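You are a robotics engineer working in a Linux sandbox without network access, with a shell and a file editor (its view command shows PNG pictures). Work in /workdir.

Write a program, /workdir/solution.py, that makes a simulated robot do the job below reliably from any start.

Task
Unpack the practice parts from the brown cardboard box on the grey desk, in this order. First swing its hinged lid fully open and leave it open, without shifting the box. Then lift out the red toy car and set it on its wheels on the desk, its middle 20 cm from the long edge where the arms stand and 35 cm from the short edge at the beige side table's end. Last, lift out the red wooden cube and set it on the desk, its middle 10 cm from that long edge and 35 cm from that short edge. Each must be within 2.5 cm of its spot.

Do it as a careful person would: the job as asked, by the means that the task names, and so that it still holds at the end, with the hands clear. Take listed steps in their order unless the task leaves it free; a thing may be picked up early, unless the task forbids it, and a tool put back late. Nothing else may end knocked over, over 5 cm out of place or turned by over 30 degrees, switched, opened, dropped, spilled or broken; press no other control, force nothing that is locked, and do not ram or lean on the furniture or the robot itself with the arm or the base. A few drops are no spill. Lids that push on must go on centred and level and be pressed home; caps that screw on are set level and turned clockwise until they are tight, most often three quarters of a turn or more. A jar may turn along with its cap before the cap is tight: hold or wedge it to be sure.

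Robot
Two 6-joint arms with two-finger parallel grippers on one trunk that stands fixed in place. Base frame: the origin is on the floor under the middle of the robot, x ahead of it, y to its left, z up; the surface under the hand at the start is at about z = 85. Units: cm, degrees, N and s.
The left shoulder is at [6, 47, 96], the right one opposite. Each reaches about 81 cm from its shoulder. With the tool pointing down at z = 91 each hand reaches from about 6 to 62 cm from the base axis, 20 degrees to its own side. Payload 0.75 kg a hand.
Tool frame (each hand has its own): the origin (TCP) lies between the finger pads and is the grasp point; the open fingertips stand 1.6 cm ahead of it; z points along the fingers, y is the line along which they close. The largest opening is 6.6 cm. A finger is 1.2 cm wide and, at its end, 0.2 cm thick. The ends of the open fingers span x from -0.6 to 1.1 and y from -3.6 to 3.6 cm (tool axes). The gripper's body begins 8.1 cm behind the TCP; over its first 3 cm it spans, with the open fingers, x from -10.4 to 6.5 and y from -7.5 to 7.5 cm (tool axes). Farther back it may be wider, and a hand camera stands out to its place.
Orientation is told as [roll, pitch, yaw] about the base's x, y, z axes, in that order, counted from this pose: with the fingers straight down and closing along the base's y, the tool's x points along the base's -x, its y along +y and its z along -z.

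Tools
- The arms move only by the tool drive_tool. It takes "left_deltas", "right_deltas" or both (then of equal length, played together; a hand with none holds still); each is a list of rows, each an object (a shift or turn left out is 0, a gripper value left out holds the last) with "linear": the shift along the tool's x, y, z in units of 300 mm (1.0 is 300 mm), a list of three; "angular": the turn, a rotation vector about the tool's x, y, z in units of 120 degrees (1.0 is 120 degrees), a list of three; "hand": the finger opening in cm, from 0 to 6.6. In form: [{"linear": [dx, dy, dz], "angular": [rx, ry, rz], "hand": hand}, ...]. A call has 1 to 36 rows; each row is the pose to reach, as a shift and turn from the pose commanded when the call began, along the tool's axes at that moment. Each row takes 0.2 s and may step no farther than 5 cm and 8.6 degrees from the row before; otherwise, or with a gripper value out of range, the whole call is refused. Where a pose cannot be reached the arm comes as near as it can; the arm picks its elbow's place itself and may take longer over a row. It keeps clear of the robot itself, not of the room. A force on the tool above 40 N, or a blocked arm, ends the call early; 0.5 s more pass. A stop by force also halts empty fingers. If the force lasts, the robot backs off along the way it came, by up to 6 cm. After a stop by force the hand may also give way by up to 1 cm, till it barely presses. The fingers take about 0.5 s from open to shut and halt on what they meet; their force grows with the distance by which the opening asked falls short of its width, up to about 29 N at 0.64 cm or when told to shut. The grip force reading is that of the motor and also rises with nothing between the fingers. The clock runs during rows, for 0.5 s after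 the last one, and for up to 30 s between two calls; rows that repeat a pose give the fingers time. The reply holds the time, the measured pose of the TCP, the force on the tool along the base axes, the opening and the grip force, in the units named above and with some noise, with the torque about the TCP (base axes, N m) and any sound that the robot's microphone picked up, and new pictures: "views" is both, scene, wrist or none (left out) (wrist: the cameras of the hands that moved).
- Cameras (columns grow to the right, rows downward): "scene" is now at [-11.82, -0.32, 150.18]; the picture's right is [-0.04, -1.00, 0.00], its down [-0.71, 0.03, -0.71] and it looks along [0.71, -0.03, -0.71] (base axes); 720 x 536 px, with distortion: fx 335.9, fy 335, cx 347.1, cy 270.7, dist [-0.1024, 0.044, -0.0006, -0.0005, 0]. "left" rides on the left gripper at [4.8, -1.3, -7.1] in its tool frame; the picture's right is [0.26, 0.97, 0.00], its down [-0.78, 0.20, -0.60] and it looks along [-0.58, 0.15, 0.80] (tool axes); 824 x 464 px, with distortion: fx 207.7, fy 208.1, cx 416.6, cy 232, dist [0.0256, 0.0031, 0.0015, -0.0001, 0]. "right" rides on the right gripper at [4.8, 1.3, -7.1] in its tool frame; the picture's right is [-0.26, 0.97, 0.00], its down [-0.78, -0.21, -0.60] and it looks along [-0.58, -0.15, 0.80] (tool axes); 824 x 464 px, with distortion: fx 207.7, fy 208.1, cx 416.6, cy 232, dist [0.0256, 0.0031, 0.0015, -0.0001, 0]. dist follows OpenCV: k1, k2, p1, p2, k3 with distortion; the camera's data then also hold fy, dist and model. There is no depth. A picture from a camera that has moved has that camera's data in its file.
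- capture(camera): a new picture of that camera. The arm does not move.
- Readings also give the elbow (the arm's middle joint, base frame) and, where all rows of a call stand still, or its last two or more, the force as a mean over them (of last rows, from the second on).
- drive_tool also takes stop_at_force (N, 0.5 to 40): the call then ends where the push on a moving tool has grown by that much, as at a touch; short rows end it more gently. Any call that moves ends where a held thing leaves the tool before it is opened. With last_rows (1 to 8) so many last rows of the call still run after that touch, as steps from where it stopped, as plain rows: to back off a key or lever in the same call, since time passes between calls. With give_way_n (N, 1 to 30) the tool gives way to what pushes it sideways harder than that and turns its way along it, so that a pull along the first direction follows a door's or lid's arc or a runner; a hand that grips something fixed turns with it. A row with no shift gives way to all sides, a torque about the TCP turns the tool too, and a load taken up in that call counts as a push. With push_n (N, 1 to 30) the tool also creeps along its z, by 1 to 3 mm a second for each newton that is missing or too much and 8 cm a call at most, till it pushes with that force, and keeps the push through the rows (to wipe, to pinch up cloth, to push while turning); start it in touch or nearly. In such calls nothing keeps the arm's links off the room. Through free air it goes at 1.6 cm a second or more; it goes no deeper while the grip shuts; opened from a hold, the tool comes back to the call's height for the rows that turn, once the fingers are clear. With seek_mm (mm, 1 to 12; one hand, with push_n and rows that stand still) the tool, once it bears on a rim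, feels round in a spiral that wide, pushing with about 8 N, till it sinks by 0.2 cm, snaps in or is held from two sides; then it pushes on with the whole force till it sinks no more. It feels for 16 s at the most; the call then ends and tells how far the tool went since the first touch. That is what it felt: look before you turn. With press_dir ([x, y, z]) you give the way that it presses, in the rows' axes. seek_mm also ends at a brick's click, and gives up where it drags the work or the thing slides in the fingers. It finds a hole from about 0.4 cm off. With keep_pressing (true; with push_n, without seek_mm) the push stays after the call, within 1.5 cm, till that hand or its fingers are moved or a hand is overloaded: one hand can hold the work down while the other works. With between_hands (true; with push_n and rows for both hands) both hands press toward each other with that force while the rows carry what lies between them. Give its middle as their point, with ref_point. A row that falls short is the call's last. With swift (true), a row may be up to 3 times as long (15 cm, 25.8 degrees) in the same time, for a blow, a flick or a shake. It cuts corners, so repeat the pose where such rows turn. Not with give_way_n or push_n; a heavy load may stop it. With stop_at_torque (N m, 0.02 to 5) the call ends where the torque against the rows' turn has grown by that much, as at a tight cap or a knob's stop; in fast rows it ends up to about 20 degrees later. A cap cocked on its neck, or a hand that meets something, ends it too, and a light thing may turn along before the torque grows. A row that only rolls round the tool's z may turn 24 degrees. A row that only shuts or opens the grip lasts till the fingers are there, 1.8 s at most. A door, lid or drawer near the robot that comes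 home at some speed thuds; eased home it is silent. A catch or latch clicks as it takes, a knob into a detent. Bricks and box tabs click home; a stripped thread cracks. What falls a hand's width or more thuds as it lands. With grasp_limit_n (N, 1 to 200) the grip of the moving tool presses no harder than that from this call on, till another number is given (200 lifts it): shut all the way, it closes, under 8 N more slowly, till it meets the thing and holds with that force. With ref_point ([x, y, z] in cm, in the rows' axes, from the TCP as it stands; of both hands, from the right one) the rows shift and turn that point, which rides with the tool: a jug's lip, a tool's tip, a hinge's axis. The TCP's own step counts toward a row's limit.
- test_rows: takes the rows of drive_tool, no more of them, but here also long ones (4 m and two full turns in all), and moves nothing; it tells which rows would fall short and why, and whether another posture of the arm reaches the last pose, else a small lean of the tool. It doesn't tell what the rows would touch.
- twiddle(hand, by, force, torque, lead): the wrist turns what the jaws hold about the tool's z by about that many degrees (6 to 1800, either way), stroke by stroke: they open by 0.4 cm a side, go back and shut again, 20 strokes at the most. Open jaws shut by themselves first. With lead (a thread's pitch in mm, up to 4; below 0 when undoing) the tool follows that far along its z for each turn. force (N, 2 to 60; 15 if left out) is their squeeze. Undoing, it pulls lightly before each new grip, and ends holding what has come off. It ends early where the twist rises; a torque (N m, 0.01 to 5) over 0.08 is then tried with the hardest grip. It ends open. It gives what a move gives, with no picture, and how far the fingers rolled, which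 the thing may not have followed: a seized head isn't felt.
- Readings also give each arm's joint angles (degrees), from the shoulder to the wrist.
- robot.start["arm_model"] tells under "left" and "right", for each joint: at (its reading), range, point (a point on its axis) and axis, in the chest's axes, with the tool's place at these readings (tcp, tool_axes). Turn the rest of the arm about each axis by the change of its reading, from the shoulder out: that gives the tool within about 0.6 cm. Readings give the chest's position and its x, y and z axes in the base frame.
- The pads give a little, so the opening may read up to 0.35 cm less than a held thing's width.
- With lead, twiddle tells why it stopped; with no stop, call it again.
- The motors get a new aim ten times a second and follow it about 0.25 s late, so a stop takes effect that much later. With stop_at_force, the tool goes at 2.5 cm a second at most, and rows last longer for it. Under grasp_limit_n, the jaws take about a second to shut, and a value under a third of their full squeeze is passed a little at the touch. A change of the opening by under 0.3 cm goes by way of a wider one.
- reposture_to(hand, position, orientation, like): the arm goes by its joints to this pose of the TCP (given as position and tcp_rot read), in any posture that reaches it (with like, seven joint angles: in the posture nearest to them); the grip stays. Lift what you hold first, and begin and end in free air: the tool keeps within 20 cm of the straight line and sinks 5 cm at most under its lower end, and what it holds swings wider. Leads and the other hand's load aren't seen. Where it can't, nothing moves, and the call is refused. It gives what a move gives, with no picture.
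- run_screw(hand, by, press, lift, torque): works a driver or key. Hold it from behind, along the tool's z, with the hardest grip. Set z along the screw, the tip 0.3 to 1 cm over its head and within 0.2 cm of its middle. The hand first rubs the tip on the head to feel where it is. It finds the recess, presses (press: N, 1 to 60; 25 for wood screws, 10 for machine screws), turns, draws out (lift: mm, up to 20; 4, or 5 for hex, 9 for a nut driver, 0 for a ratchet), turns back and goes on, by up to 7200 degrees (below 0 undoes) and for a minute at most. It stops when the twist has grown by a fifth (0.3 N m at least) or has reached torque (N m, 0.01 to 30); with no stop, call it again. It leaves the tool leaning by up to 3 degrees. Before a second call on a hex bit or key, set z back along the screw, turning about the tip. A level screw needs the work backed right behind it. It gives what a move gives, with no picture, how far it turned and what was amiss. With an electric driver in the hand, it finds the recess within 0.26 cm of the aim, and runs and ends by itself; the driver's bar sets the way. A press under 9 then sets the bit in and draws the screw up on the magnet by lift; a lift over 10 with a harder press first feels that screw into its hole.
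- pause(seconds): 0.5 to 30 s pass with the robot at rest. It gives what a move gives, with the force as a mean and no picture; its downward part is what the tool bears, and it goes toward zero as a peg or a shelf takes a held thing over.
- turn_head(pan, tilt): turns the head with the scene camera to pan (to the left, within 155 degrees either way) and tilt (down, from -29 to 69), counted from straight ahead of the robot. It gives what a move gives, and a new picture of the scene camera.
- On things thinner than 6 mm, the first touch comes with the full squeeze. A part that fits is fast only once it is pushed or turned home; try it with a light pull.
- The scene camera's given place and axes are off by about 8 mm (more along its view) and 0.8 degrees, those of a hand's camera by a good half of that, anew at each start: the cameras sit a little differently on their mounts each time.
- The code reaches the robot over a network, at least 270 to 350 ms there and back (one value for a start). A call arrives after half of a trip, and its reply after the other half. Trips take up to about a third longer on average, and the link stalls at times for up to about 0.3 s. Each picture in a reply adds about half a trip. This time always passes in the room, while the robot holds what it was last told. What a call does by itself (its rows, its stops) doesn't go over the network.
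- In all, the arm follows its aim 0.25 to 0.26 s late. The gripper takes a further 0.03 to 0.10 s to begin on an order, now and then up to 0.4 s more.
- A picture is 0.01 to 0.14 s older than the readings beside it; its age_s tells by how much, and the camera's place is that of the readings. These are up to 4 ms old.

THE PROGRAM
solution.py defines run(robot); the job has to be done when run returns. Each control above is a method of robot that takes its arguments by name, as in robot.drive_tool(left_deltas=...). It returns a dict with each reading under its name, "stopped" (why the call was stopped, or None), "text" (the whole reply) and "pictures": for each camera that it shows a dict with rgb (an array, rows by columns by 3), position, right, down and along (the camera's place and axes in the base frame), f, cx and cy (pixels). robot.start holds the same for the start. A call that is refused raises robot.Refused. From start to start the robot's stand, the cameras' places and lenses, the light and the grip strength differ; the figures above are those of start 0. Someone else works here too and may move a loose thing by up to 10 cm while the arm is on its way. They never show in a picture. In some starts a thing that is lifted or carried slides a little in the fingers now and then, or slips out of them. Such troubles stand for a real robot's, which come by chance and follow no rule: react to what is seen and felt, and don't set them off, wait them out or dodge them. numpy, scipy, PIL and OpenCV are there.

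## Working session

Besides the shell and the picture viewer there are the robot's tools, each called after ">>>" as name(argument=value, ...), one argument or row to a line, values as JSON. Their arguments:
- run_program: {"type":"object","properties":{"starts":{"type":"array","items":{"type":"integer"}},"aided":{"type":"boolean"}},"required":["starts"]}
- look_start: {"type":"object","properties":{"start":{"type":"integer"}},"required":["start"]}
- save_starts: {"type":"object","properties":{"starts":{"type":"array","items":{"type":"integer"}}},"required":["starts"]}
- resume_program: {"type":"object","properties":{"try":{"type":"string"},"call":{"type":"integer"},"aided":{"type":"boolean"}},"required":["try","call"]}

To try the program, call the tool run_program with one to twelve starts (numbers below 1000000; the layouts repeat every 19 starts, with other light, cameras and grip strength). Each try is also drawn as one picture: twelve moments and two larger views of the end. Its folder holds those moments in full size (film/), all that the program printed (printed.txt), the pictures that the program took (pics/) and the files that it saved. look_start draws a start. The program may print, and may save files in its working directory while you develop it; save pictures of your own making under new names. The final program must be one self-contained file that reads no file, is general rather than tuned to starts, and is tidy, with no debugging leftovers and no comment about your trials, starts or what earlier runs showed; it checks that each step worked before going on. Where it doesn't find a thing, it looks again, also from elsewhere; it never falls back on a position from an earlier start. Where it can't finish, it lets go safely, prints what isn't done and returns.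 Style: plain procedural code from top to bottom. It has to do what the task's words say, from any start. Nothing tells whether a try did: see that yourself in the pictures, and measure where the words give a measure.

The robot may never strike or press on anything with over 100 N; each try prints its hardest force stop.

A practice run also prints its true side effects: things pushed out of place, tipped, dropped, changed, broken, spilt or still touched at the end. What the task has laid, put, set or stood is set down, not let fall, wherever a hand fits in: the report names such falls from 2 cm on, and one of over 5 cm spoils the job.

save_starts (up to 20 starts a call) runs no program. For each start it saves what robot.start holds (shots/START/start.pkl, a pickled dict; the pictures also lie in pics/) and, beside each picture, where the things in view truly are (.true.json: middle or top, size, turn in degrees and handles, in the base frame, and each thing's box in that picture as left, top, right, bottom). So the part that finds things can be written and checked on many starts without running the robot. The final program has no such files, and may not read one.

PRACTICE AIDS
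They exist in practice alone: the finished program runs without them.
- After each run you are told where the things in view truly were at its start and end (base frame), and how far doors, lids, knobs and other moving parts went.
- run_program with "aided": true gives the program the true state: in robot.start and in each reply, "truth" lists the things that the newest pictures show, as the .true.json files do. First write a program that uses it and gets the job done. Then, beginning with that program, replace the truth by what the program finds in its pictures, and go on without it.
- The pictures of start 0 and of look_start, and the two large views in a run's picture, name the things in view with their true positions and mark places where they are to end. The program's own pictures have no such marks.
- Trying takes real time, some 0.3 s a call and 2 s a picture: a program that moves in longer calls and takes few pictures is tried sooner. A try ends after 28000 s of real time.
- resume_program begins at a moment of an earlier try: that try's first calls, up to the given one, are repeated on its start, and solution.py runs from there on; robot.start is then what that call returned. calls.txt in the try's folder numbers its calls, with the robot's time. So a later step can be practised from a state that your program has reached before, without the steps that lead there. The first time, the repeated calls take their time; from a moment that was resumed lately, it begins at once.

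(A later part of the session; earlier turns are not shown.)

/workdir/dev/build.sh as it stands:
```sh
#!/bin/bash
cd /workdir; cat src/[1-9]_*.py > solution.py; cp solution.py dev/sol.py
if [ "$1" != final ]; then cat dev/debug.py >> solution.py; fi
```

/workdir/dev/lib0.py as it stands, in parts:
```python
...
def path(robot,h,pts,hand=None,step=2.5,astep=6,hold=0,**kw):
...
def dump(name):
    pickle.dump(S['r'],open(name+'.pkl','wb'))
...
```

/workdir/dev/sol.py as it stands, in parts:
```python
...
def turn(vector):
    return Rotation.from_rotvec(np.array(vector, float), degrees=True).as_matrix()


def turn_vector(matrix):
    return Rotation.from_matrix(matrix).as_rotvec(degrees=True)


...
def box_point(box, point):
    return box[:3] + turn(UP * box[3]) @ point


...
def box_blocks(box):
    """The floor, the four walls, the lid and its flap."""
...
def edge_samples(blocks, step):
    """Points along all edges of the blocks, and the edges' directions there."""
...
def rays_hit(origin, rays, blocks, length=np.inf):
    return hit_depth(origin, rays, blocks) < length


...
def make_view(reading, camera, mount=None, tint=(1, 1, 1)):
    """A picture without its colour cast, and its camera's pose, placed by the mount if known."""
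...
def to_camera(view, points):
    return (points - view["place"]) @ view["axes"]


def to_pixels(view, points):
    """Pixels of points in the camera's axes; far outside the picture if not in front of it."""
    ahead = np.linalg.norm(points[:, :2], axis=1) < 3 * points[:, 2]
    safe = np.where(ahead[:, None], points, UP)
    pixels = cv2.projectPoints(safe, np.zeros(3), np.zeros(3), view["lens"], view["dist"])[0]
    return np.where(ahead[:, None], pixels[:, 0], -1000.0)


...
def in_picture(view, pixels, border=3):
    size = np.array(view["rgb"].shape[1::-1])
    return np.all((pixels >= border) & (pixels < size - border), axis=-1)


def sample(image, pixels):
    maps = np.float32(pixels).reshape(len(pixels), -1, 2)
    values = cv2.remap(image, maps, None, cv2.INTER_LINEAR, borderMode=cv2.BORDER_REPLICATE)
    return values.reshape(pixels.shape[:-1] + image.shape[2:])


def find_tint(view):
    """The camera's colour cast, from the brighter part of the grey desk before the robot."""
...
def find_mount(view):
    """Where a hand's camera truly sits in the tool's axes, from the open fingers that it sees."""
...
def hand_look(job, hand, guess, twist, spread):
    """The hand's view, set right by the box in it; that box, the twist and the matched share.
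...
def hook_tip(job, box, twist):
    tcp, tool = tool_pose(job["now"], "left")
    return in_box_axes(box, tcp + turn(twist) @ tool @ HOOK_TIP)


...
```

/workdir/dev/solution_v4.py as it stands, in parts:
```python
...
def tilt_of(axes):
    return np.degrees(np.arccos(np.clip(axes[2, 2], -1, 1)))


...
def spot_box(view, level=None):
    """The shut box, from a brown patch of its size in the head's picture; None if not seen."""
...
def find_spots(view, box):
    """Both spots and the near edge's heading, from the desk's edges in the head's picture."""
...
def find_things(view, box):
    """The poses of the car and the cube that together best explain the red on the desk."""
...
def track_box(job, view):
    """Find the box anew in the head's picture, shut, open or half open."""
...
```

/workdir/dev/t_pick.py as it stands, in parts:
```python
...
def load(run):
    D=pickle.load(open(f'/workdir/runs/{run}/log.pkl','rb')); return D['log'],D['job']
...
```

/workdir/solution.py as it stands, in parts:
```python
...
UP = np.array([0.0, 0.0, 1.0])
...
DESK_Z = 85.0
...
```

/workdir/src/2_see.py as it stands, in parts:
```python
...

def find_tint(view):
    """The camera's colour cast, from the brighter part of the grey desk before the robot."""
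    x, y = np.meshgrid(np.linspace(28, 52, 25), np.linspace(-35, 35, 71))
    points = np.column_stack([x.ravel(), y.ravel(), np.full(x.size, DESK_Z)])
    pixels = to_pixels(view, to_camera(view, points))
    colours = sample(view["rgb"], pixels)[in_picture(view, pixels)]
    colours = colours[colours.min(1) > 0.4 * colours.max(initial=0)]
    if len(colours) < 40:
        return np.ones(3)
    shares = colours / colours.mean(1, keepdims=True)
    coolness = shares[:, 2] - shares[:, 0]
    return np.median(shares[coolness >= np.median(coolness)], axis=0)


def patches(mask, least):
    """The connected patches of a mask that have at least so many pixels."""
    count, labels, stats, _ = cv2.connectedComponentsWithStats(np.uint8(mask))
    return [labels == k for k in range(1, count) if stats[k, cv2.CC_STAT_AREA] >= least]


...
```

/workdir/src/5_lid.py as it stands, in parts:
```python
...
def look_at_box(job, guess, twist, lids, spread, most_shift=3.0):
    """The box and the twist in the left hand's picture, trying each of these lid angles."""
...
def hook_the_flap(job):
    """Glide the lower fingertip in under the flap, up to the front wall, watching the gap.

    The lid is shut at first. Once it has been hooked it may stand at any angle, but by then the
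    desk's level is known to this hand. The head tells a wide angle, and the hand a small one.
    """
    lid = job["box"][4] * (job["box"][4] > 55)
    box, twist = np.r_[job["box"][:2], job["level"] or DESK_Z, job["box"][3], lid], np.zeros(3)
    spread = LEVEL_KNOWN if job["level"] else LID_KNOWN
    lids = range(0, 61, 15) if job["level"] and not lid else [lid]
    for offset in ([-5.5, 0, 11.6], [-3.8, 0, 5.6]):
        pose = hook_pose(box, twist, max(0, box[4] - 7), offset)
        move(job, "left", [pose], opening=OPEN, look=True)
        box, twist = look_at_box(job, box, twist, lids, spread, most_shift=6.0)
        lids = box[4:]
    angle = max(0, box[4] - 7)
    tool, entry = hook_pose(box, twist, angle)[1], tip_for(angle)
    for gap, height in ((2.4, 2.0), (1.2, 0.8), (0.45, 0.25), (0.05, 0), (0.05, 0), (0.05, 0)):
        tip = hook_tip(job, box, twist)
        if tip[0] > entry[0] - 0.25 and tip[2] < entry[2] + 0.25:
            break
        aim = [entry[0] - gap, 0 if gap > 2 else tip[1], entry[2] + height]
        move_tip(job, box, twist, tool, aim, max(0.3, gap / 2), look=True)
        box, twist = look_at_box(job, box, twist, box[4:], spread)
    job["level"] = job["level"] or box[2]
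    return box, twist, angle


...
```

```bash
cd /workdir && cat > dev/t_ov.py <<'E'
import pickle,sys,numpy as np,cv2,re
sys.path.insert(0,'/workdir/dev'); import sol as S
from PIL import Image
np.set_printoptions(precision=2,suppress=True,linewidth=200)
run=sys.argv[1]; d=pickle.load(open(f'runs/{run}/log.pkl','rb')); job=d['job']; print(job['tint'])
txt=open(f'runs/{run}/out.txt').read().split('\n'); ims=[]
for k in map(int,sys.argv[2:]):
    i=[n for n,l in enumerate(txt) if l.startswith(f'drive #{k} ')][0]
    box=np.array(re.search(r'box\[([^]]*)\]',txt[i+1]).group(1).split(),float); tw=np.array(re.search(r'tw\[([^]]*)\]',txt[i+1]).group(1).split(),float)
    v=S.make_view(d['log'][k],'left',job['mount']['left'],job['tint']['left'])
    v['place']=v['pivot']+S.turn(tw)@(v['place']-v['pivot']); v['axes']=S.turn(tw)@v['axes']
    a=np.uint8(np.clip(v['rgb']/255,0,1)**0.6*255); b=np.uint8(np.dstack([v['brown']*200]*3))
    p=S.to_pixels(v,S.to_camera(v,S.edge_samples(S.box_blocks(box),0.25)[0]))
    for x,y in p:
        for im in (a,b): cv2.circle(im,(int(x),int(y)),1,(0,255,0),-1)
    ims.append(np.vstack([a[:,250:700],b[:,250:700]]))
    print(k,[ (x,v['rgb'][300,x].round().tolist()) for x in range(335,400,8)])
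Image.fromarray(np.hstack(ims)).save('/tmp/m.png')
E
python3 dev/t_ov.py 050_start37434 4 5 6 | cut -c1-330
```

```text
{'scene': array([0.91, 0.99, 1.11], dtype=float32), 'left': array([0.92, 1.01, 1.06], dtype=float32), 'right': array([0.91, 0.99, 1.1 ], dtype=float32)}
4 [(335, [80.0, 84.0, 97.0]), (343, [36.0, 33.0, 36.0]), (351, [58.0, 46.0, 41.0]), (359, [64.0, 51.0, 43.0]), (367, [67.0, 53.0, 45.0]), (375, [68.0, 54.0, 46.0]), (383, [66.0, 53.0, 44.0]), (391, [206.0, 168.0, 145.0]), (399, [210.0, 171.0, 149.0])]
5 [(335, [54.0, 56.0, 64.0]), (343, [37.0, 30.0, 28.0]), (351, [56.0, 44.0, 38.0]), (359, [54.0, 42.0, 37.0]), (367, [57.0, 45.0, 39.0]), (375, [60.0, 47.0, 39.0]), (383, [59.0, 47.0, 39.0]), (391, [62.0, 49.0, 41.0]), (399, [188.0, 152.0, 132.0])]
6 [(335, [27.0, 22.0, 21.0]), (343, [45.0, 36.0, 32.0]), (351, [46.0, 36.0, 31.0]), (359, [50.0, 39.0, 33.0]), (367, [49.0, 39.0, 33.0]), (375, [52.0, 40.0, 33.0]), (383, [55.0, 43.0, 36.0]), (391, [51.0, 40.0, 33.0]), (399, [192.0, 156.0, 137.0])]
```

View /tmp/m.png

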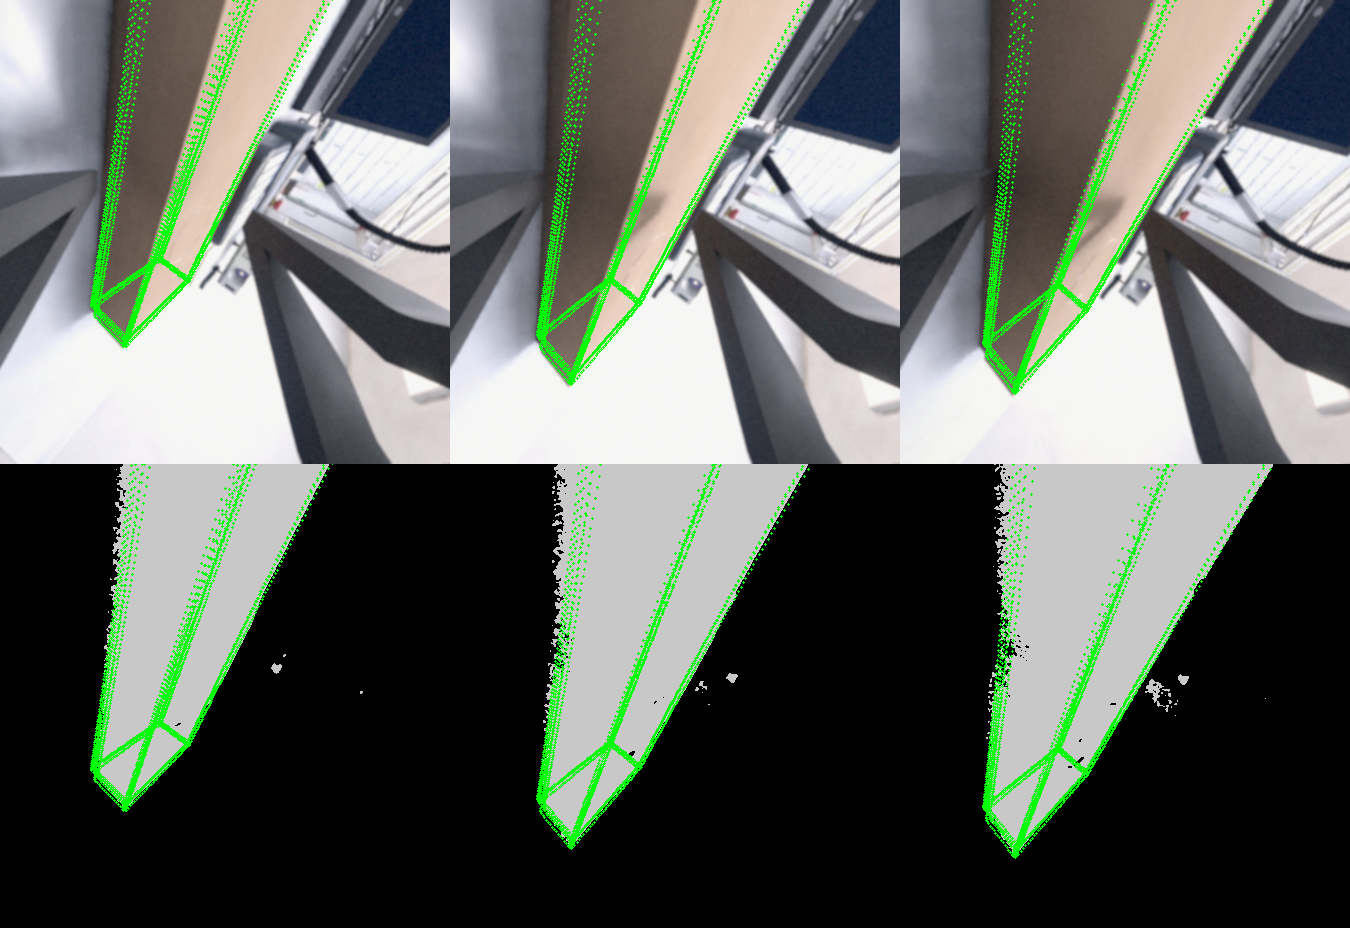

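```bash
cd /workdir && nproc && cat > dev/appr.py <<'E'
"""the approach pictures of all tries, as readings"""
import pickle,glob,sys,json,os,numpy as np
sys.path.insert(0,'/workdir/dev'); import sol as S
from PIL import Image
from scipy.spatial.transform import Rotation
np.set_printoptions(precision=2,suppress=True,linewidth=200)
_s=pickle.load(open('/workdir/shots/0/start.pkl','rb')); NOM={}
for h in S.HANDS:
    v=S.make_view(_s,h); NOM[h]=((v['place']-v['pivot'])@v['tool'], v['tool'].T@v['axes'])
def rd(f):
    cam=f.split('_')[-1][:-4]; j=json.load(open(f[:-4]+'.json')); j['rgb']=np.array(Image.open(f).convert('RGB')); r={'pictures':{cam:j}}
    if cam in NOM:
        tool=Rotation.from_matrix(np.column_stack([j['right'],j['down'],j['along']])@NOM[cam][1].T).as_matrix()
        r[cam+'_position']=np.array(j['position'])-tool@NOM[cam][0]
        r[cam+'_tcp_rot']=Rotation.from_matrix(tool@S.TOOL_DOWN).as_euler('xyz',degrees=True); r[cam+'_gripper_width']=6.6
    return r
def runs():
    o={}
    for d in sorted(glob.glob('/workdir/runs/0[2-9]*_start*')):
        st=int(d.split('start')[1]); fs=sorted(glob.glob(d+'/pics/*_left.png')); a=[]
        if not fs or not fs[0].endswith('000_left.png') or not os.path.exists(d+'/pics/001_scene.png'): continue
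        for f in fs[1:]:
            j=json.load(open(f[:-4]+'.json'))
            if j['right'][2]<0.6:
                if a: break
                continue
            if a and j['position'][2]>z+3: break
            a.append(f); z=j['position'][2]
        if len(a)>=4: o[st]=(d,a)
    return o
def truebox(st):
    k=st%19; return np.array([*((40.5,15) if k in(0,3,6,9) else (35.5,10) if k in (1,4,7,10,12) else (35.5,15)),85,0,0.])
if __name__=='__main__':
    R=runs(); print(len(R))
    for st in (5,9,37434):
        s=pickle.load(open(f'/workdir/shots/{st}/start.pkl','rb')); v=S.make_view(s,'left'); print((v['place']-v['pivot'])@v['tool'],S.turn_vector(NOM['left'][1].T@v['tool'].T@v['axes']))
    rows=[]
    for st,(d,a) in R.items():
        for cam in ('scene','left','right'):
            v=S.make_view(rd(d+f'/pics/000_{cam}.png'),cam); t=S.find_tint(v)
            x,y=np.meshgrid(np.linspace(28,52,25),np.linspace(-35,35,71)); P=np.column_stack([x.ravel(),y.ravel(),np.full(x.size,85.)])
            px=S.to_pixels(v,S.to_camera(v,P)); c=S.sample(v['rgb'],px)[S.in_picture(v,px)]; c=c[c.min(1)>0.4*c.max()]
            u=c[c.max(1)<232]; sh=u/u.mean(1,keepdims=True); co=sh[:,2]-sh[:,0]; t2=np.median(sh[co>=np.median(co)],axis=0) if len(u)>10 else t*np.nan
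            rows.append((st,cam,np.mean(c.max(1)>=232),len(u),np.log(t[2]/t[0]),np.log(t2[2]/t2[0]),c.max()))
    rows.sort(key=lambda r:-abs(r[4]-r[5]))
    for r in rows[:10]: print(r[0],r[1],np.array(r[2:]))
    print(np.percentile([r[2] for r in rows],[50,75,90,97,100]), min(r[3] for r in rows))
E
python3 dev/appr.py
```

```text
2
82
[ 4.79 -1.29 -7.08] [0.13 0.03 0.1 ]
[ 4.79 -1.28 -7.08] [0.21 0.08 0.  ]
[ 4.78 -1.28 -7.09] [ 0.2  -0.04 -0.07]
51 left [  0.58 487.     0.16  -0.36 254.97]
26424 right [  0.63 425.     0.14  -0.38 255.  ]
5505 left [  0.67 441.     0.17  -0.34 255.  ]
16 left [  0.66 476.     0.18  -0.32 255.  ]
4 left [  0.63 503.     0.14  -0.34 255.  ]
18 left [  0.64 487.     0.    -0.46 255.  ]
1101 right [  0.59 502.     0.15  -0.3  255.  ]
58 left [  0.63 439.     0.07  -0.38 255.  ]
14 left [  0.54 509.     0.1   -0.34 254.99]
16515 left [  0.65 493.     0.04  -0.4  255.  ]
[0.13 0.5  0.63 0.68 0.73] 320
```

```bash
cd /workdir && cat > dev/t_appr.py <<'E'
import os; os.environ['OMP_NUM_THREADS']=os.environ['OPENBLAS_NUM_THREADS']='1'
import sys,pickle,multiprocessing as mp
from appr import *
import cv2; cv2.setNumThreads(1)
if len(sys.argv)>2: exec(open(sys.argv[2]).read(),S.__dict__)
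C='/tmp/mounts.pkl'; M=pickle.load(open(C,'rb')) if os.path.exists(C) else {}
def one(item):
    st,(d,a)=item; r=rd(d+'/pics/000_left.png'); v=S.make_view(r,'left')
    m=M[st] if st in M else S.find_mount(v)[0]
    job={'tint':{'left':S.find_tint(v)},'mount':{'left':m}}; box,tw=truebox(st),np.zeros(3); o=[]
    for f in a:
        job['now']=rd(f); _,box,tw,sh=S.hand_look(job,'left',box,tw,S.LID_KNOWN)
        o.append([*box[:4],sh,*(S.hook_tip(job,box,tw)+[5.2,0,0])])
    return st,m,np.array(o)
if __name__=='__main__':
    R=runs(); R[37434]=(R[37434][0],R[37434][1][:5])
    with mp.Pool(2) as p: res=p.map(one,list(R.items()),1)
    pickle.dump({st:m for st,m,_ in res},open(C,'wb')); pickle.dump(res,open(f'/tmp/appr_{sys.argv[1]}.pkl','wb'))
    t=[(st,o[:,4].min(),*(lambda d:(d[:,0].min(),d[:,0].max(),d[:,2].min(),d[:,2].max(),np.abs(d[:,3]).max()))(o[2:]-o[1]),o[-1,5],o[-1,7]) for st,_,o in res]
    T=np.array(t); print('       share  dxmin  dxmax  dzmin dzmax dyaw tipx tipz')
    for q in (0,5,50,95,100): print(q,np.percentile(T[:,1:],q,axis=0))
    for r in sorted(t,key=lambda r:-max(abs(r[2]),abs(r[3])))[:6]: print(r[0],np.array(r[1:]))
E
cd dev && time python3 t_appr.py base
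```

```text
       share  dxmin  dxmax  dzmin dzmax dyaw tipx tipz
0 [ 0.73 -0.28 -0.19 -0.24 -0.18  0.05 -1.09  0.24]
5 [ 0.86 -0.23 -0.14 -0.16 -0.05  0.09 -0.18  0.31]
50 [ 0.96 -0.09 -0.04  0.06  0.14  0.27 -0.07  0.49]
95 [0.99 0.01 0.05 0.2  0.27 0.54 0.04 0.66]
100 [0.99 0.16 0.94 0.24 0.33 0.62 0.07 0.89]
37434 [ 0.73  0.16  0.94 -0.21  0.02  0.61 -1.09  0.89]
0 [ 0.91 -0.28 -0.19  0.22  0.33  0.54 -0.06  0.57]
66 [ 0.99 -0.24 -0.16 -0.24 -0.18  0.24 -0.17  0.44]
47 [ 0.92 -0.23 -0.14 -0.15  0.02  0.59 -0.02  0.44]
31929 [ 0.97 -0.23 -0.17 -0.09 -0.    0.35 -0.05  0.53]
11010 [ 0.98 -0.23 -0.15 -0.13 -0.02  0.53 -0.06  0.59]
real	2m41.272s
user	5m15.767s
sys	0m0.738s
```

```bash
cd /workdir/dev && cat > t_warm.py <<'E'
from appr import *
res={st:(m,o) for st,m,o in pickle.load(open('/tmp/appr_base.pkl','rb'))}; rows=[]
for st,(d,a) in runs().items():
    m,o=res[st]; v0=S.make_view(rd(d+'/pics/000_left.png'),'left'); job={'tint':{'left':S.find_tint(v0)},'mount':{'left':m},'now':rd(a[2])}
    v,box,tw,sh=S.hand_look(job,'left',np.r_[o[1,:4],0],np.zeros(3),S.LID_KNOWN); y=np.linspace(-10,6,60); row=[st]
    for x,z in ((0,4.8),(-5.6,2.8),(-5.2,0.45),(-6.0,0),(-8,0)):
        P=np.array([S.box_point(box,[x,k,z]) for k in y]); px=S.to_pixels(v,S.to_camera(v,P)); ok=S.in_picture(v,px)&~S.rays_hit(v['place'],P-v['place'],v['fingers'],1.0)
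        row+=[np.median(S.sample(v['warm'],px)[ok]),np.median(S.sample(v['bright'],px)[ok])]
    rows.append(row)
T=np.array(rows); pickle.dump(T,open('/tmp/warm.pkl','wb')); print('top, flap, strip, desk near, desk  (warm, bright)')
for q in (0,5,50,95,100): print(q,np.nanpercentile(T[:,1:],q,axis=0))
for r in T[np.argsort(T[:,5])[:6]]: print(int(r[0]),r[1:])
for r in T[np.argsort(-T[:,7])[:3]]: print(int(r[0]),r[1:])
E
python3 t_warm.py
```

```text
top, flap, strip, desk near, desk  (warm, bright)
0 [  0.34 108.47   0.36  24.73   0.32  12.72  -0.14  47.98  -0.16  93.16]
5 [  0.43 119.39   0.45  27.16   0.35  14.05  -0.06  51.76  -0.04 108.11]
50 [  0.5  144.24   0.51  35.05   0.41  19.23  -0.02  68.81   0.   130.51]
95 [  0.52 173.68   0.56  46.71   0.46  25.98   0.02  87.1    0.03 164.25]
100 [  0.53 184.23   0.58  49.02   0.51  37.34   0.03  92.38   0.04 187.07]
37434 [  0.34 179.22   0.36  45.54   0.32  37.34  -0.14  47.98  -0.16  96.79]
1101 [  0.4  166.08   0.41  40.02   0.32  21.81  -0.09  74.38  -0.09 149.84]
9909 [  0.39 173.41   0.43  46.88   0.32  23.64  -0.09  87.22  -0.08 161.36]
59 [  0.5  139.87   0.47  32.34   0.35  18.51  -0.03  69.23  -0.01 123.47]
4 [  0.47 158.84   0.44  36.06   0.35  20.05  -0.04  62.88  -0.03 128.68]
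51 [  0.5  157.85   0.47  38.01   0.36  22.07  -0.02  71.    -0.01 137.22]
20 [  0.53 121.82   0.56  28.66   0.46  14.11   0.03  52.4    0.03 103.22]
35232 [  0.52 130.59   0.57  34.07   0.47  16.2    0.02  54.96   0.02 116.02]
17616 [  0.49 165.46   0.57  43.7    0.48  23.81   0.02  88.95   0.03 145.93]
```

```bash
cd /workdir/dev && cat > t_tint.py <<'E'
from appr import *
T=pickle.load(open('/tmp/warm.pkl','rb')); W={int(r[0]):r[9] for r in T}; D=[]
for st,(d,a) in runs().items():
    e={}
    for cam in ('left','right','scene'):
        v=S.make_view(rd(d+f'/pics/000_{cam}.png'),cam); t=S.find_tint(v)
        x,y=np.meshgrid(np.linspace(28,52,49),np.linspace(-35,35,141)); P=np.column_stack([x.ravel(),y.ravel(),np.full(x.size,85.)])
        px=S.to_pixels(v,S.to_camera(v,P)); e[cam]=(S.sample(v['rgb'],px)[S.in_picture(v,px)],np.log(t[2]/t[0]))
    D.append((st,e,e['left'][1]-W[st]))
pickle.dump(D,open('/tmp/tint.pkl','wb'))
E
python3 t_tint.py; cat > t_tint2.py <<'E'
import pickle,numpy as np
np.set_printoptions(precision=2,suppress=True,linewidth=200)
D=pickle.load(open('/tmp/tint.pkl','rb'))
def est(c,lo,hi,q):
    c=c[(c.min(1)>lo*c.max())&(c.max(1)<hi)]; sh=c/c.mean(1,keepdims=True); co=sh[:,2]-sh[:,0]
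    t=np.median(sh[co>=np.percentile(co,q)],axis=0); return np.log(t[2]/t[0])
print('true cast',np.percentile([d[2] for d in D],[0,5,50,95,100]))
print('now',np.percentile([d[1]['left'][1]-d[2] for d in D],[0,5,50,95,100]))
for lo,hi,q in [(.4,256,50),(.4,256,80),(.4,256,90),(.4,256,95),(.4,245,80),(.4,245,90),(.4,245,95),(.4,245,98),(.25,245,90),(.25,245,95),(.4,250,90),(.4,250,95)]:
    print(lo,hi,q,np.percentile([est(d[1]['left'][0],lo,hi,q)-d[2] for d in D],[0,5,50,95,100]),*[np.percentile([est(d[1][c][0],lo,hi,q)-d[1][c][1] for d in D],[0,5,50,95,100]) for c in ('right','scene')])
E
python3 t_tint2.py
```

```text
true cast [-0.1  -0.01  0.13  0.24  0.3 ]
now [-0.16 -0.04  0.    0.03  0.04]
0.4 256 50 [-0.16 -0.04  0.    0.03  0.04] [-0. -0. -0.  0.  0.] [-0. -0. -0.  0.  0.]
0.4 256 80 [-0.12 -0.02  0.01  0.03  0.04] [0.   0.   0.01 0.02 0.05] [0.   0.   0.01 0.03 0.04]
0.4 256 90 [-0.1  -0.01  0.01  0.04  0.05] [0.01 0.01 0.01 0.03 0.15] [0.01 0.01 0.01 0.05 0.06]
0.4 256 95 [-0.08 -0.    0.02  0.04  0.05] [0.01 0.01 0.01 0.04 0.16] [0.01 0.01 0.01 0.07 0.08]
0.4 245 80 [-0.13 -0.02  0.01  0.03  0.04] [0.   0.   0.01 0.03 0.16] [0.   0.   0.01 0.06 0.07]
0.4 245 90 [-0.1  -0.01  0.01  0.04  0.05] [0.01 0.01 0.01 0.03 0.17] [0.01 0.01 0.01 0.08 0.1 ]
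0.4 245 95 [-0.07 -0.    0.02  0.04  0.05] [0.01 0.01 0.01 0.05 0.18] [0.01 0.01 0.02 0.08 0.13]
0.4 245 98 [-0.02  0.    0.02  0.04  0.05] [0.01 0.01 0.02 0.06 0.19] [0.01 0.01 0.02 0.08 0.14]
0.25 245 90 [-0.08 -0.    0.02  0.04  0.04] [0.01 0.01 0.01 0.05 0.17] [0.01 0.01 0.02 0.08 0.15]
0.25 245 95 [-0.02  0.    0.02  0.04  0.05] [0.01 0.01 0.02 0.06 0.19] [0.01 0.01 0.02 0.09 0.16]
0.4 250 90 [-0.09 -0.01  0.01  0.04  0.05] [0.01 0.01 0.01 0.03 0.17] [0.01 0.01 0.01 0.08 0.1 ]
0.4 250 95 [-0.07 -0.    0.02  0.04  0.05] [0.01 0.01 0.01 0.04 0.18] [0.01 0.01 0.02 0.08 0.13]
```

```bash
cd /workdir/dev && cat > t_tint3.py <<'E'
from appr import *
D={d[0]:d[1] for d in pickle.load(open('/tmp/tint.pkl','rb'))}; B={}
for st,(d,a) in runs().items():
    for cam in ('left','right','scene'):
        v=S.make_view(rd(d+f'/pics/000_{cam}.png'),cam); b=truebox(st)
        x,y=np.meshgrid(np.linspace(-3,3,13),np.linspace(-11,11,45)); P=b[:3]+np.column_stack([x.ravel(),y.ravel(),np.full(x.size,4.8)])
        px=S.to_pixels(v,S.to_camera(v,P)); c=S.sample(v['rgb'],px)[S.in_picture(v,px)]; c=c[(c[:,0]>1.08*c[:,2])&(c[:,0]>90)&(c[:,0]<240)]
        if len(c)>40: B[st,cam]=np.median(c,axis=0)
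def est(c,lo,hi,q):
    c=c[(c.min(1)>lo*c.max())&(c.max(1)<hi)]; sh=c/c.mean(1,keepdims=True); co=sh[:,2]-sh[:,0]
    return np.median(sh[co>=np.percentile(co,q)],axis=0)
for p in [(.4,256,50),(.25,245,90),(.25,245,95),(.25,240,92),(.2,240,90)]:
    print(p)
    for cam in ('left','right','scene'):
        C=np.array([b/est(D[st][cam][0],*p) for (st,c),b in B.items() if c==cam]); r,g,b=C.T
        print('  ',cam,len(C),np.percentile(np.log((r+8)/(b+8)),[0,5,50,95,100]),np.percentile(np.log((r+12)*(b+12)/(g+12)**2),[0,5,50,95,100]))
E
python3 t_tint3.py
```

```text
(0.4, 256, 50)
   left 82 [0.36 0.45 0.51 0.54 0.54] [-0.07 -0.05 -0.03  0.    0.05]
   right 82 [0.34 0.46 0.51 0.54 0.55] [-0.07 -0.06 -0.03 -0.01  0.05]
   scene 82 [0.38 0.45 0.51 0.53 0.55] [-0.06 -0.05 -0.03  0.    0.03]
(0.25, 245, 90)
   left 82 [0.43 0.51 0.53 0.55 0.55] [-0.06 -0.05 -0.03 -0.02 -0.01]
   right 82 [0.47 0.51 0.53 0.55 0.56] [-0.06 -0.05 -0.03 -0.02 -0.02]
   scene 82 [0.5  0.51 0.53 0.54 0.55] [-0.06 -0.05 -0.03 -0.03 -0.01]
(0.25, 245, 95)
   left 82 [0.49 0.51 0.53 0.55 0.56] [-0.06 -0.05 -0.03 -0.02 -0.02]
   right 82 [0.48 0.51 0.53 0.55 0.56] [-0.06 -0.05 -0.03 -0.02 -0.02]
   scene 82 [0.52 0.52 0.54 0.55 0.56] [-0.05 -0.05 -0.04 -0.03 -0.03]
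(0.25, 240, 92)
   left 82 [0.46 0.51 0.53 0.55 0.55] [-0.06 -0.05 -0.03 -0.02 -0.02]
   right 82 [0.48 0.51 0.53 0.55 0.56] [-0.06 -0.05 -0.03 -0.02 -0.02]
   scene 82 [0.51 0.52 0.53 0.55 0.55] [-0.05 -0.05 -0.04 -0.03 -0.03]
(0.2, 240, 90)
   left 82 [0.45 0.51 0.53 0.55 0.55] [-0.06 -0.05 -0.03 -0.02 -0.02]
   right 82 [0.48 0.51 0.53 0.55 0.56] [-0.06 -0.05 -0.03 -0.02 -0.02]
   scene 82 [0.5  0.52 0.53 0.55 0.55] [-0.06 -0.05 -0.04 -0.03 -0.03]
```

```bash
cd /workdir && python3 - <<'E'
p='src/2_see.py'; s=open(p).read()
old=s[s.index("def find_tint"):s.index("def patches")]
new='''def find_tint(view):
    """The camera's colour cast, from the grey desk where it is neither dark nor burnt out."""
    x, y = np.meshgrid(np.linspace(28, 52, 49), np.linspace(-35, 35, 141))
    points = np.column_stack([x.ravel(), y.ravel(), np.full(x.size, DESK_Z)])
    pixels = to_pixels(view, to_camera(view, points))
    colours = sample(view["rgb"], pixels)[in_picture(view, pixels)]
    colours = colours[(colours.min(1) > 0.25 * colours.max(initial=0)) & (colours.max(1) < 245)]
    if len(colours) < 100:
        return np.ones(3)
    shares = colours / colours.mean(1, keepdims=True)
    coolness = shares[:, 2] - shares[:, 0]
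    return np.median(shares[coolness >= np.percentile(coolness, 95)], axis=0)


'''
open(p,'w').write(s.replace(old,new))
p='src/5_lid.py'; s=open(p).read()
s=s.replace('''    desk's level is known to this hand. The head tells a wide angle, and the hand a small one.
    """''','''    desk's level is known to this hand. The head tells a wide angle, and the hand a small one.
    The wall is never taken to be much farther off than it looked from above, so that a poor
    picture from close by cannot lead the finger on to push the box.
    """''')
s=s.replace('''    angle = max(0, box[4] - 7)
    tool, entry''','''    angle, from_above, inward = max(0, box[4] - 7), box[:3], turn(UP * box[3])[:, 0]
    tool, entry''')
s=s.replace('''        box, twist = look_at_box(job, box, twist, box[4:], spread)
''','''        box, twist = look_at_box(job, box, twist, box[4:], spread)
        box[:3] -= max(0.0, (box[:3] - from_above) @ inward - 0.15) * inward
''')
open(p,'w').write(s)
E
bash dev/build.sh final; diff dev/solution_v4.py solution.py | grep -c '^[<>]'; awk 'length>100' solution.py; cd dev; time python3 t_appr.py tint
```

```text
15
       share  dxmin  dxmax  dzmin dzmax dyaw tipx tipz
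0 [ 0.79 -0.24 -0.17 -0.2  -0.17  0.05 -0.23  0.24]
5 [ 0.86 -0.22 -0.14 -0.15 -0.05  0.11 -0.18  0.33]
50 [ 0.95 -0.09 -0.04  0.07  0.16  0.29 -0.08  0.5 ]
95 [0.98 0.   0.05 0.19 0.28 0.53 0.03 0.69]
100 [0.99 0.02 0.51 0.24 0.35 0.63 0.07 0.76]
37434 [ 0.93  0.    0.51  0.08  0.2   0.17 -0.03  0.71]
11010 [ 0.97 -0.24 -0.14 -0.13 -0.06  0.52 -0.06  0.6 ]
31929 [ 0.97 -0.24 -0.17 -0.05  0.01  0.46 -0.07  0.54]
47 [ 0.92 -0.24 -0.17 -0.16  0.    0.48 -0.02  0.44]
66 [ 0.99 -0.23 -0.13 -0.2  -0.17  0.23 -0.22  0.49]
9 [ 0.88 -0.22 -0.12 -0.18 -0.09  0.36 -0.07  0.56]
real	2m41.285s
user	5m9.170s
sys	0m0.795s
```

```bash
cd /workdir/dev && cat > t_head.py <<'E'
import os; os.environ['OMP_NUM_THREADS']=os.environ['OPENBLAS_NUM_THREADS']='1'
import multiprocessing as mp
from appr import *
import cv2; cv2.setNumThreads(1)
import solution_v4 as O
def one(item):
    st,(d,a)=item; out=[]; fs=sorted(glob.glob(d+'/pics/*_scene.png')); b=truebox(st)
    for M in (O,S):
        t=M.find_tint(M.make_view(rd(fs[0]),'scene')); v=M.make_view(rd(fs[1]),'scene',None,t)
        box=M.spot_box(v); sp=None if box is None else M.find_spots(v,box)
        if sp is None: out.append(None); continue
        r=[*(sp['car'][:2]-box[:2]-[5.5,-25]),*(sp['cube'][:2]-box[:2]-[-4.5,-25])]; job={'box':box}; th=[]
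        for f in (fs[3:4]+fs[-1:] if len(fs)>3 else []):
            v=M.make_view(rd(f),'scene',None,t); M.track_box(job,v); th.append({n:(p[0],M.tilt_of(p[1])) for n,p in M.find_things(v,job['box']).items()})
        out.append((r,th))
    return st,out
if __name__=='__main__':
    with mp.Pool(2) as p: res=p.map(one,list(runs().items()),1)
    print('not found',[(st,[o is None for o in out]) for st,out in res if None in out]); res=[r for r in res if None not in r[1]]
    for k in (0,1): print(np.percentile(np.abs([out[k][0] for _,out in res]),[50,95,100],axis=0).ravel())
    d=[]
    for st,(a,b) in res:
        for x,y in zip(a[1],b[1]):
            if x.keys()!=y.keys(): print(st,x,y); continue
            for n in x:
                d.append(np.linalg.norm(x[n][0]-y[n][0]))
                if d[-1]>0.4 or abs(x[n][1]-y[n][1])>20: print(st,n,x[n],y[n])
    print(len(d),np.percentile(d,[50,95,100]))
E
timeout 560 python3 t_head.py
```

```text
(no output)
```

```bash
cd /workdir/dev && sed -i 's/import solution_v4 as O/import solution_v4 as O, time/' t_head.py && (time python3 t_head.py) > /tmp/head.txt 2>&1; cat /tmp/head.txt | cut -c1-260
```

```text
Still running in the background as job /tmp/bash_jobs.1000/9131a4729e91 (pid 12529).
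```

```bash
cut -c1-260 /tmp/head.txt; cd /workdir; for r in 27525 28626 30828; do echo == $r; awk '{printf "%s:%s ",$1,$2}' runs/049_start$r/calls.txt | cut -c150-700; echo; done
```

```text
not found []
[0.17 0.29 0.17 0.29 0.47 0.69 0.47 0.82 0.74 0.73 0.73 0.95]
[0.22 0.3  0.22 0.28 0.51 0.7  0.51 0.83 0.8  1.49 0.8  1.53]
17 car (array([37.72,  8.96, 87.04]), np.float64(5.0509930079323e-06)) (array([38.06,  8.96, 86.48]), np.float64(1.079947731352768e-05))
17 cube (array([37.95, 22.25, 87.61]), np.float64(4.182619578303747e-06)) (array([38.43, 22.42, 87.06]), np.float64(2.9575586669421963e-06))
17 car (array([37.72,  8.95, 87.04]), np.float64(5.0509930079323e-06)) (array([38.06,  8.96, 86.49]), np.float64(1.079947731352768e-05))
17 cube (array([37.95, 22.25, 87.61]), np.float64(4.182619578303747e-06)) (array([38.43, 22.42, 87.06]), np.float64(2.9575586669421963e-06))
57 car (array([41.13, 10.3 , 87.21]), np.float64(7.871404088081626e-06)) (array([41.46, 10.38, 86.81]), np.float64(2.561320938754782e-06))
57 cube (array([41.62, 23.55, 87.78]), np.float64(4.00455336570039e-06)) (array([42.  , 23.74, 87.38]), np.float64(3.7215130446689415e-06))
57 car (array([45.74, -8.15, 86.81]), np.float64(0.0)) (array([46.1 , -8.19, 86.41]), np.float64(0.0))
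57 cube (array([34.83, -8.13, 87.38]), np.float64(5.663293681020318e-06)) (array([35.13, -8.17, 86.98]), np.float64(2.4148365394514667e-06))
62 car (array([37.07,  8.63, 86.61]), np.float64(9.195423586105984e-06)) (array([37.58,  8.77, 85.97]), np.float64(1.3281600966983096e-05))
62 cube (array([37.39, 21.83, 87.18]), np.float64(3.4150945850063763e-06)) (array([37.9 , 22.07, 86.54]), np.float64(6.445849674396954e-06))
62 car (array([ 41.47, -10.1 ,  86.21]), np.float64(1.024528375501914e-05)) (array([ 42.02, -10.19,  85.57]), np.float64(8.408695236852925e-06))
62 cube (array([ 31.25, -10.64,  86.78]), np.float64(3.52019892386405e-06)) (array([ 31.7 , -10.77,  86.14]), np.float64(6.613302226726415e-06))
13212 car (array([36.11,  3.17, 85.84]), np.float64(2.831646840510158e-06)) (array([36.43,  3.21, 85.41]), np.float64(5.598568198963992e-06))
13212 cube (array([36.41, 16.3 , 86.41]), np.float64(4.094554566467037e-06)) (array([36.76, 16.42, 85.98]), np.float64(3.4150945850063763e-06))
13212 car (array([ 41.2 , -15.26,  85.43]), np.float64(1.6968415613083328e-05)) (array([ 41.55, -15.36,  85.01]), np.float64(1.862714183604302e-05))
13212 cube (array([ 31.61, -16.55,  86.  ]), np.float64(8.537736462515939e-07)) (array([ 31.91, -16.67,  85.58]), np.float64(0.0))
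7707 car (array([36.29,  3.06, 86.6 ]), np.float64(1.2074182697257333e-06)) (array([36.59,  3.09, 86.2 ]), np.float64(1.9090959104164224e-06))
7707 cube (array([36.44, 16.22, 87.17]), np.float64(3.306651113363206e-06)) (array([36.75, 16.33, 86.77]), np.float64(5.598568198963992e-06))
7707 car (array([ 40.37, -15.73,  86.2 ]), np.float64(2.113844237704587e-05)) (array([ 40.71, -15.78,  85.8 ]), np.float64(2.134434115628997e-05))
7707 cube (array([ 31.09, -15.7 ,  86.77]), np.float64(0.0)) (array([ 31.36, -15.79,  86.37]), np.float64(2.091309789151873e-06))
30828 cube (array([37.39, 17.5 , 87.04]), np.float64(9.583585410390605e-06)) (array([37.64, 17.59, 86.73]), np.float64(1.010198601586461e-05))
37434 car (array([40.45,  2.76, 85.96]), np.float64(5.193302344775284e-06)) (array([40.99,  2.79, 85.25]), np.float64(5.663293681020318e-06))
37434 cube (array([41.42, 15.83, 86.53]), np.float64(2.9575586669421963e-06)) (array([41.93, 16.01, 85.82]), np.float64(0.0))
37434 car (array([40.45,  2.76, 85.96]), np.float64(5.193302344775284e-06)) (array([40.99,  2.79, 85.25]), np.float64(5.663293681020318e-06))
37434 cube (array([41.42, 15.83, 86.53]), np.float64(2.831646840510158e-06)) (array([41.93, 16.01, 85.82]), np.float64(0.0))
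320 [0.11 0.53 0.9 ]

real	15m44.445s
user	30m29.393s
sys	0m5.298s
== 27525
1:55.6 22:61.0 23:62.1 24:78.6 25:91.8 26:94.5 27:97.3 28:99.5 29:100.9 30:102.5 31:104.8 32:106.5 33:107.6 34:112.7 35:113.8 36:127.6 37:140.4 38:143.0 39:146.1 40:148.6 41:149.8 42:151.5 43:153.9 44:155.0 45:160.1 46:161.2 47:174.5 48:186.6 49:189.4 50:192.2 51:194.9 52:196.2 53:197.9 54:200.2 55:201.9 56:205.3 57:207.0 58:208.8 59:209.9 60:211.0 61:212.0 62:213.1 63:214.2 64:215.3 65:216.4 66:217.5 67:218.5 68:222.0 69:226.9 70:228.0 71:237.8 72:249.4 73:252.3 74:255.3 75:257.8 76:259.3 77:261.0 78:263.3 79:264.6 80:269.1 81:271.2 82:272.4 83

== 28626
1:52.4 22:57.8 23:58.8 24:70.8 25:80.3 26:83.1 27:85.8 28:88.0 29:89.2 30:90.8 31:93.1 32:94.1 33:98.9 34:99.9 35:112.5 36:122.9 37:125.7 38:128.7 39:130.8 40:132.3 41:133.9 42:136.2 43:137.6 44:140.6 45:142.4 46:144.1 47:145.2 48:146.2 49:147.3 50:148.3 51:149.3 52:150.4 53:151.4 54:152.4 55:153.5 56:156.3 57:161.2 58:162.2 59:174.3 60:187.7 61:190.2 62:192.8 63:195.2 64:196.5 65:198.3 66:200.6 67:201.8 68:206.1 69:208.4 70:209.7 71:210.8 72:211.9 73:212.9 74:213.9 75:215.0 76:216.0 77:217.1 78:218.1 79:219.1 80:220.4 81:223.2 82:229.1 83:230.2

== 30828
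1:53.5 22:59.1 23:60.2 24:74.0 25:83.6 26:86.4 27:89.4 28:91.6 29:92.8 30:94.5 31:96.8 32:98.5 33:101.6 34:103.3 35:105.2 36:106.2 37:107.3 38:108.4 39:109.5 40:110.6 41:111.7 42:112.8 43:113.8 44:115.0 45:117.9 46:122.8 47:123.9 48:135.5 49:147.4 50:151.6 51:152.6 52:163.4 53:182.4 54:184.5 55:197.2 56:199.3 57:201.7 58:203.6 59:204.8 60:206.4 61:208.8 62:209.9 63:214.6 64:217.0 65:218.3 66:219.3 67:220.4 68:221.5 69:222.6 70:223.7 71:224.8 72:225.8 73:226.8 74:227.9 75:229.2 76:231.9 77:237.8 78:238.8 79:247.1 80:254.8 81:257.2 82:259.8 83:261
```

```bash
cd /workdir/dev && cat > t_head2.py <<'E'
import os; os.environ['OMP_NUM_THREADS']=os.environ['OPENBLAS_NUM_THREADS']='1'
import multiprocessing as mp
from appr import *
import cv2; cv2.setNumThreads(1)
import solution_v4 as O
def one(item):
    st,(d,a)=item; out=[st]; fs=sorted(glob.glob(d+'/pics/*_scene.png')); r0,r1=rd(fs[0]),rd(fs[1])
    for M in (O,S):
        t=M.find_tint(M.make_view(r0,'scene')); v=M.make_view(r1,'scene',None,t)
        box=M.spot_box(v); sp=M.find_spots(v,box)
        out+=[np.log(t[2]/t[0]),box[2]-85,*((sp['car']+sp['cube'])[:2]/2-box[:2]-[0.5,-25])]
    P=np.array([S.box_point(box,[x,y,0]) for x in np.linspace(-8,8,9) for y in (-18,18)]); c=S.sample(S.make_view(r1,'scene')['rgb'],S.to_pixels(v,S.to_camera(v,P)))
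    return out+np.median(c,axis=0).tolist()
if __name__=='__main__':
    with mp.Pool(2) as p: T=np.array(p.map(one,list(runs().items()),1))
    np.save('/tmp/head2.npy',T)
    print('start | old cast level ex ey | new cast level ex ey | desk rgb')
    for r in T[np.argsort(T[:,6]-T[:,2])[:9]]: print(int(r[0]),r[1:5],r[5:9],r[9:].round())
    for r in T[np.argsort(-abs(T[:,8]))[:4]]: print(int(r[0]),r[1:5],r[5:9],r[9:].round())
    print('mean',T.mean(0)[1:9],'sd',T.std(0)[1:9]); print(np.corrcoef(T[:,[6,7,8,9]].T))
E
time python3 t_head2.py
```

```text
start | old cast level ex ey | new cast level ex ey | desk rgb
37434 [ 0.2  -0.82  0.02 -0.66] [ 0.33 -1.53 -0.31 -1.51] [205. 224. 254.]
62 [ 0.21 -0.17 -0.26  0.21] [ 0.27 -0.81 -0.48 -0.09] [189. 201. 226.]
17 [ 0.21  0.26 -0.03  0.23] [ 0.33 -0.3  -0.27 -0.  ] [204. 227. 251.]
13212 [ 0.1  -0.94  0.12  0.21] [ 0.13 -1.37  0.    0.07] [211. 222. 233.]
57 [ 0.13  0.43 -0.23  0.65] [ 0.16  0.03 -0.37  0.37] [198. 202. 222.]
7707 [ 0.15 -0.19 -0.03 -0.04] [ 0.19 -0.58 -0.27 -0.23] [173. 187. 201.]
30828 [ 0.16 -0.32 -0.69  0.77] [ 0.19 -0.62 -0.8   0.63] [170. 181. 197.]
11 [ 0.21 -0.79 -0.17  0.39] [ 0.25 -1.07 -0.24  0.36] [169. 184. 205.]
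45 [ 0.12  1.03 -0.39  0.23] [ 0.16  0.76 -0.51  0.17] [195. 201. 219.]
37434 [ 0.2  -0.82  0.02 -0.66] [ 0.33 -1.53 -0.31 -1.51] [205. 224. 254.]
33030 [ 0.07  1.32 -0.68  0.81] [ 0.09  1.28 -0.7   0.81] [181. 181. 189.]
12 [ 0.05  0.23 -0.73  0.8 ] [ 0.07  0.18 -0.74  0.79] [185. 190. 195.]
4 [ 0.06 -0.43  0.25 -0.79] [ 0.07 -0.44  0.24 -0.79] [202. 200. 212.]
mean [ 0.11 -0.07 -0.08  0.06  0.14 -0.2  -0.14  0.05] sd [0.07 0.83 0.24 0.4  0.08 0.86 0.25 0.42]
[[ 1.   -0.03  0.33  0.29]
 [-0.03  1.   -0.34  0.01]
 [ 0.33 -0.34  1.    0.05]
 [ 0.29  0.01  0.05  1.  ]]
real	0m46.108s
user	1m26.775s
sys	0m3.246s
```

```bash
cd /workdir/dev && sed -i 's/^for p in .*/for p in [(.25,256,50),(.25,256,97),(.25,256,98),(.25,256,99),(.4,256,98)]:/' t_tint3.py && python3 t_tint3.py && sed -i 's/^for lo,hi,q in .*/for lo,hi,q in [(.25,256,50),(.3,256,50),(.25,256,97),(.25,256,98),(.25,256,99),(.3,256,98),(.3,256,99)]:/' t_tint2.py && python3 t_tint2.py
```

```text
(0.25, 256, 50)
   left 82 [0.36 0.45 0.51 0.54 0.54] [-0.07 -0.05 -0.03 -0.    0.05]
   right 82 [0.34 0.46 0.51 0.54 0.55] [-0.07 -0.06 -0.03 -0.02  0.05]
   scene 82 [0.38 0.46 0.51 0.53 0.55] [-0.06 -0.05 -0.03 -0.    0.03]
(0.25, 256, 97)
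   left 82 [0.46 0.51 0.54 0.55 0.56] [-0.06 -0.05 -0.03 -0.02 -0.02]
   right 82 [0.48 0.52 0.53 0.55 0.56] [-0.06 -0.05 -0.03 -0.02 -0.02]
   scene 82 [0.52 0.52 0.54 0.55 0.56] [-0.05 -0.05 -0.04 -0.03 -0.03]
(0.25, 256, 98)
   left 82 [0.49 0.51 0.54 0.55 0.56] [-0.06 -0.05 -0.03 -0.02 -0.02]
   right 82 [0.49 0.52 0.54 0.55 0.56] [-0.06 -0.05 -0.03 -0.02 -0.02]
   scene 82 [0.52 0.53 0.54 0.56 0.56] [-0.05 -0.05 -0.04 -0.03 -0.02]
(0.25, 256, 99)
   left 82 [0.51 0.52 0.54 0.56 0.56] [-0.06 -0.05 -0.03 -0.02 -0.02]
   right 82 [0.51 0.53 0.54 0.55 0.56] [-0.06 -0.05 -0.03 -0.02 -0.02]
   scene 82 [0.52 0.53 0.55 0.56 0.57] [-0.05 -0.05 -0.04 -0.03 -0.02]
(0.4, 256, 98)
   left 82 [0.45 0.51 0.53 0.55 0.56] [-0.06 -0.05 -0.03 -0.02 -0.01]
   right 82 [0.48 0.51 0.53 0.55 0.56] [-0.06 -0.05 -0.03 -0.02 -0.01]
   scene 82 [0.49 0.52 0.53 0.55 0.56] [-0.06 -0.04 -0.03 -0.02 -0.02]
true cast [-0.1  -0.01  0.13  0.24  0.3 ]
now [-0.16 -0.04  0.    0.03  0.04]
0.25 256 50 [-0.15 -0.04  0.    0.03  0.04] [-0. -0. -0.  0.  0.] [-0.   -0.    0.    0.    0.01]
0.3 256 50 [-0.15 -0.04  0.    0.03  0.04] [-0.01 -0.   -0.    0.    0.  ] [-0. -0. -0.  0.  0.]
0.25 256 97 [-0.05  0.01  0.02  0.04  0.05] [0.01 0.01 0.02 0.06 0.18] [0.01 0.01 0.03 0.08 0.15]
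0.25 256 98 [-0.02  0.01  0.03  0.04  0.05] [0.01 0.01 0.03 0.06 0.19] [0.01 0.01 0.03 0.09 0.16]
0.25 256 99 [0.01 0.02 0.03 0.05 0.07] [0.01 0.01 0.03 0.07 0.22] [0.01 0.02 0.04 0.09 0.17]
0.3 256 98 [-0.03  0.01  0.02  0.04  0.05] [0.01 0.01 0.02 0.06 0.18] [0.01 0.01 0.03 0.08 0.15]
0.3 256 99 [0.01 0.02 0.03 0.05 0.05] [0.01 0.01 0.03 0.06 0.21] [0.01 0.02 0.03 0.09 0.16]
```

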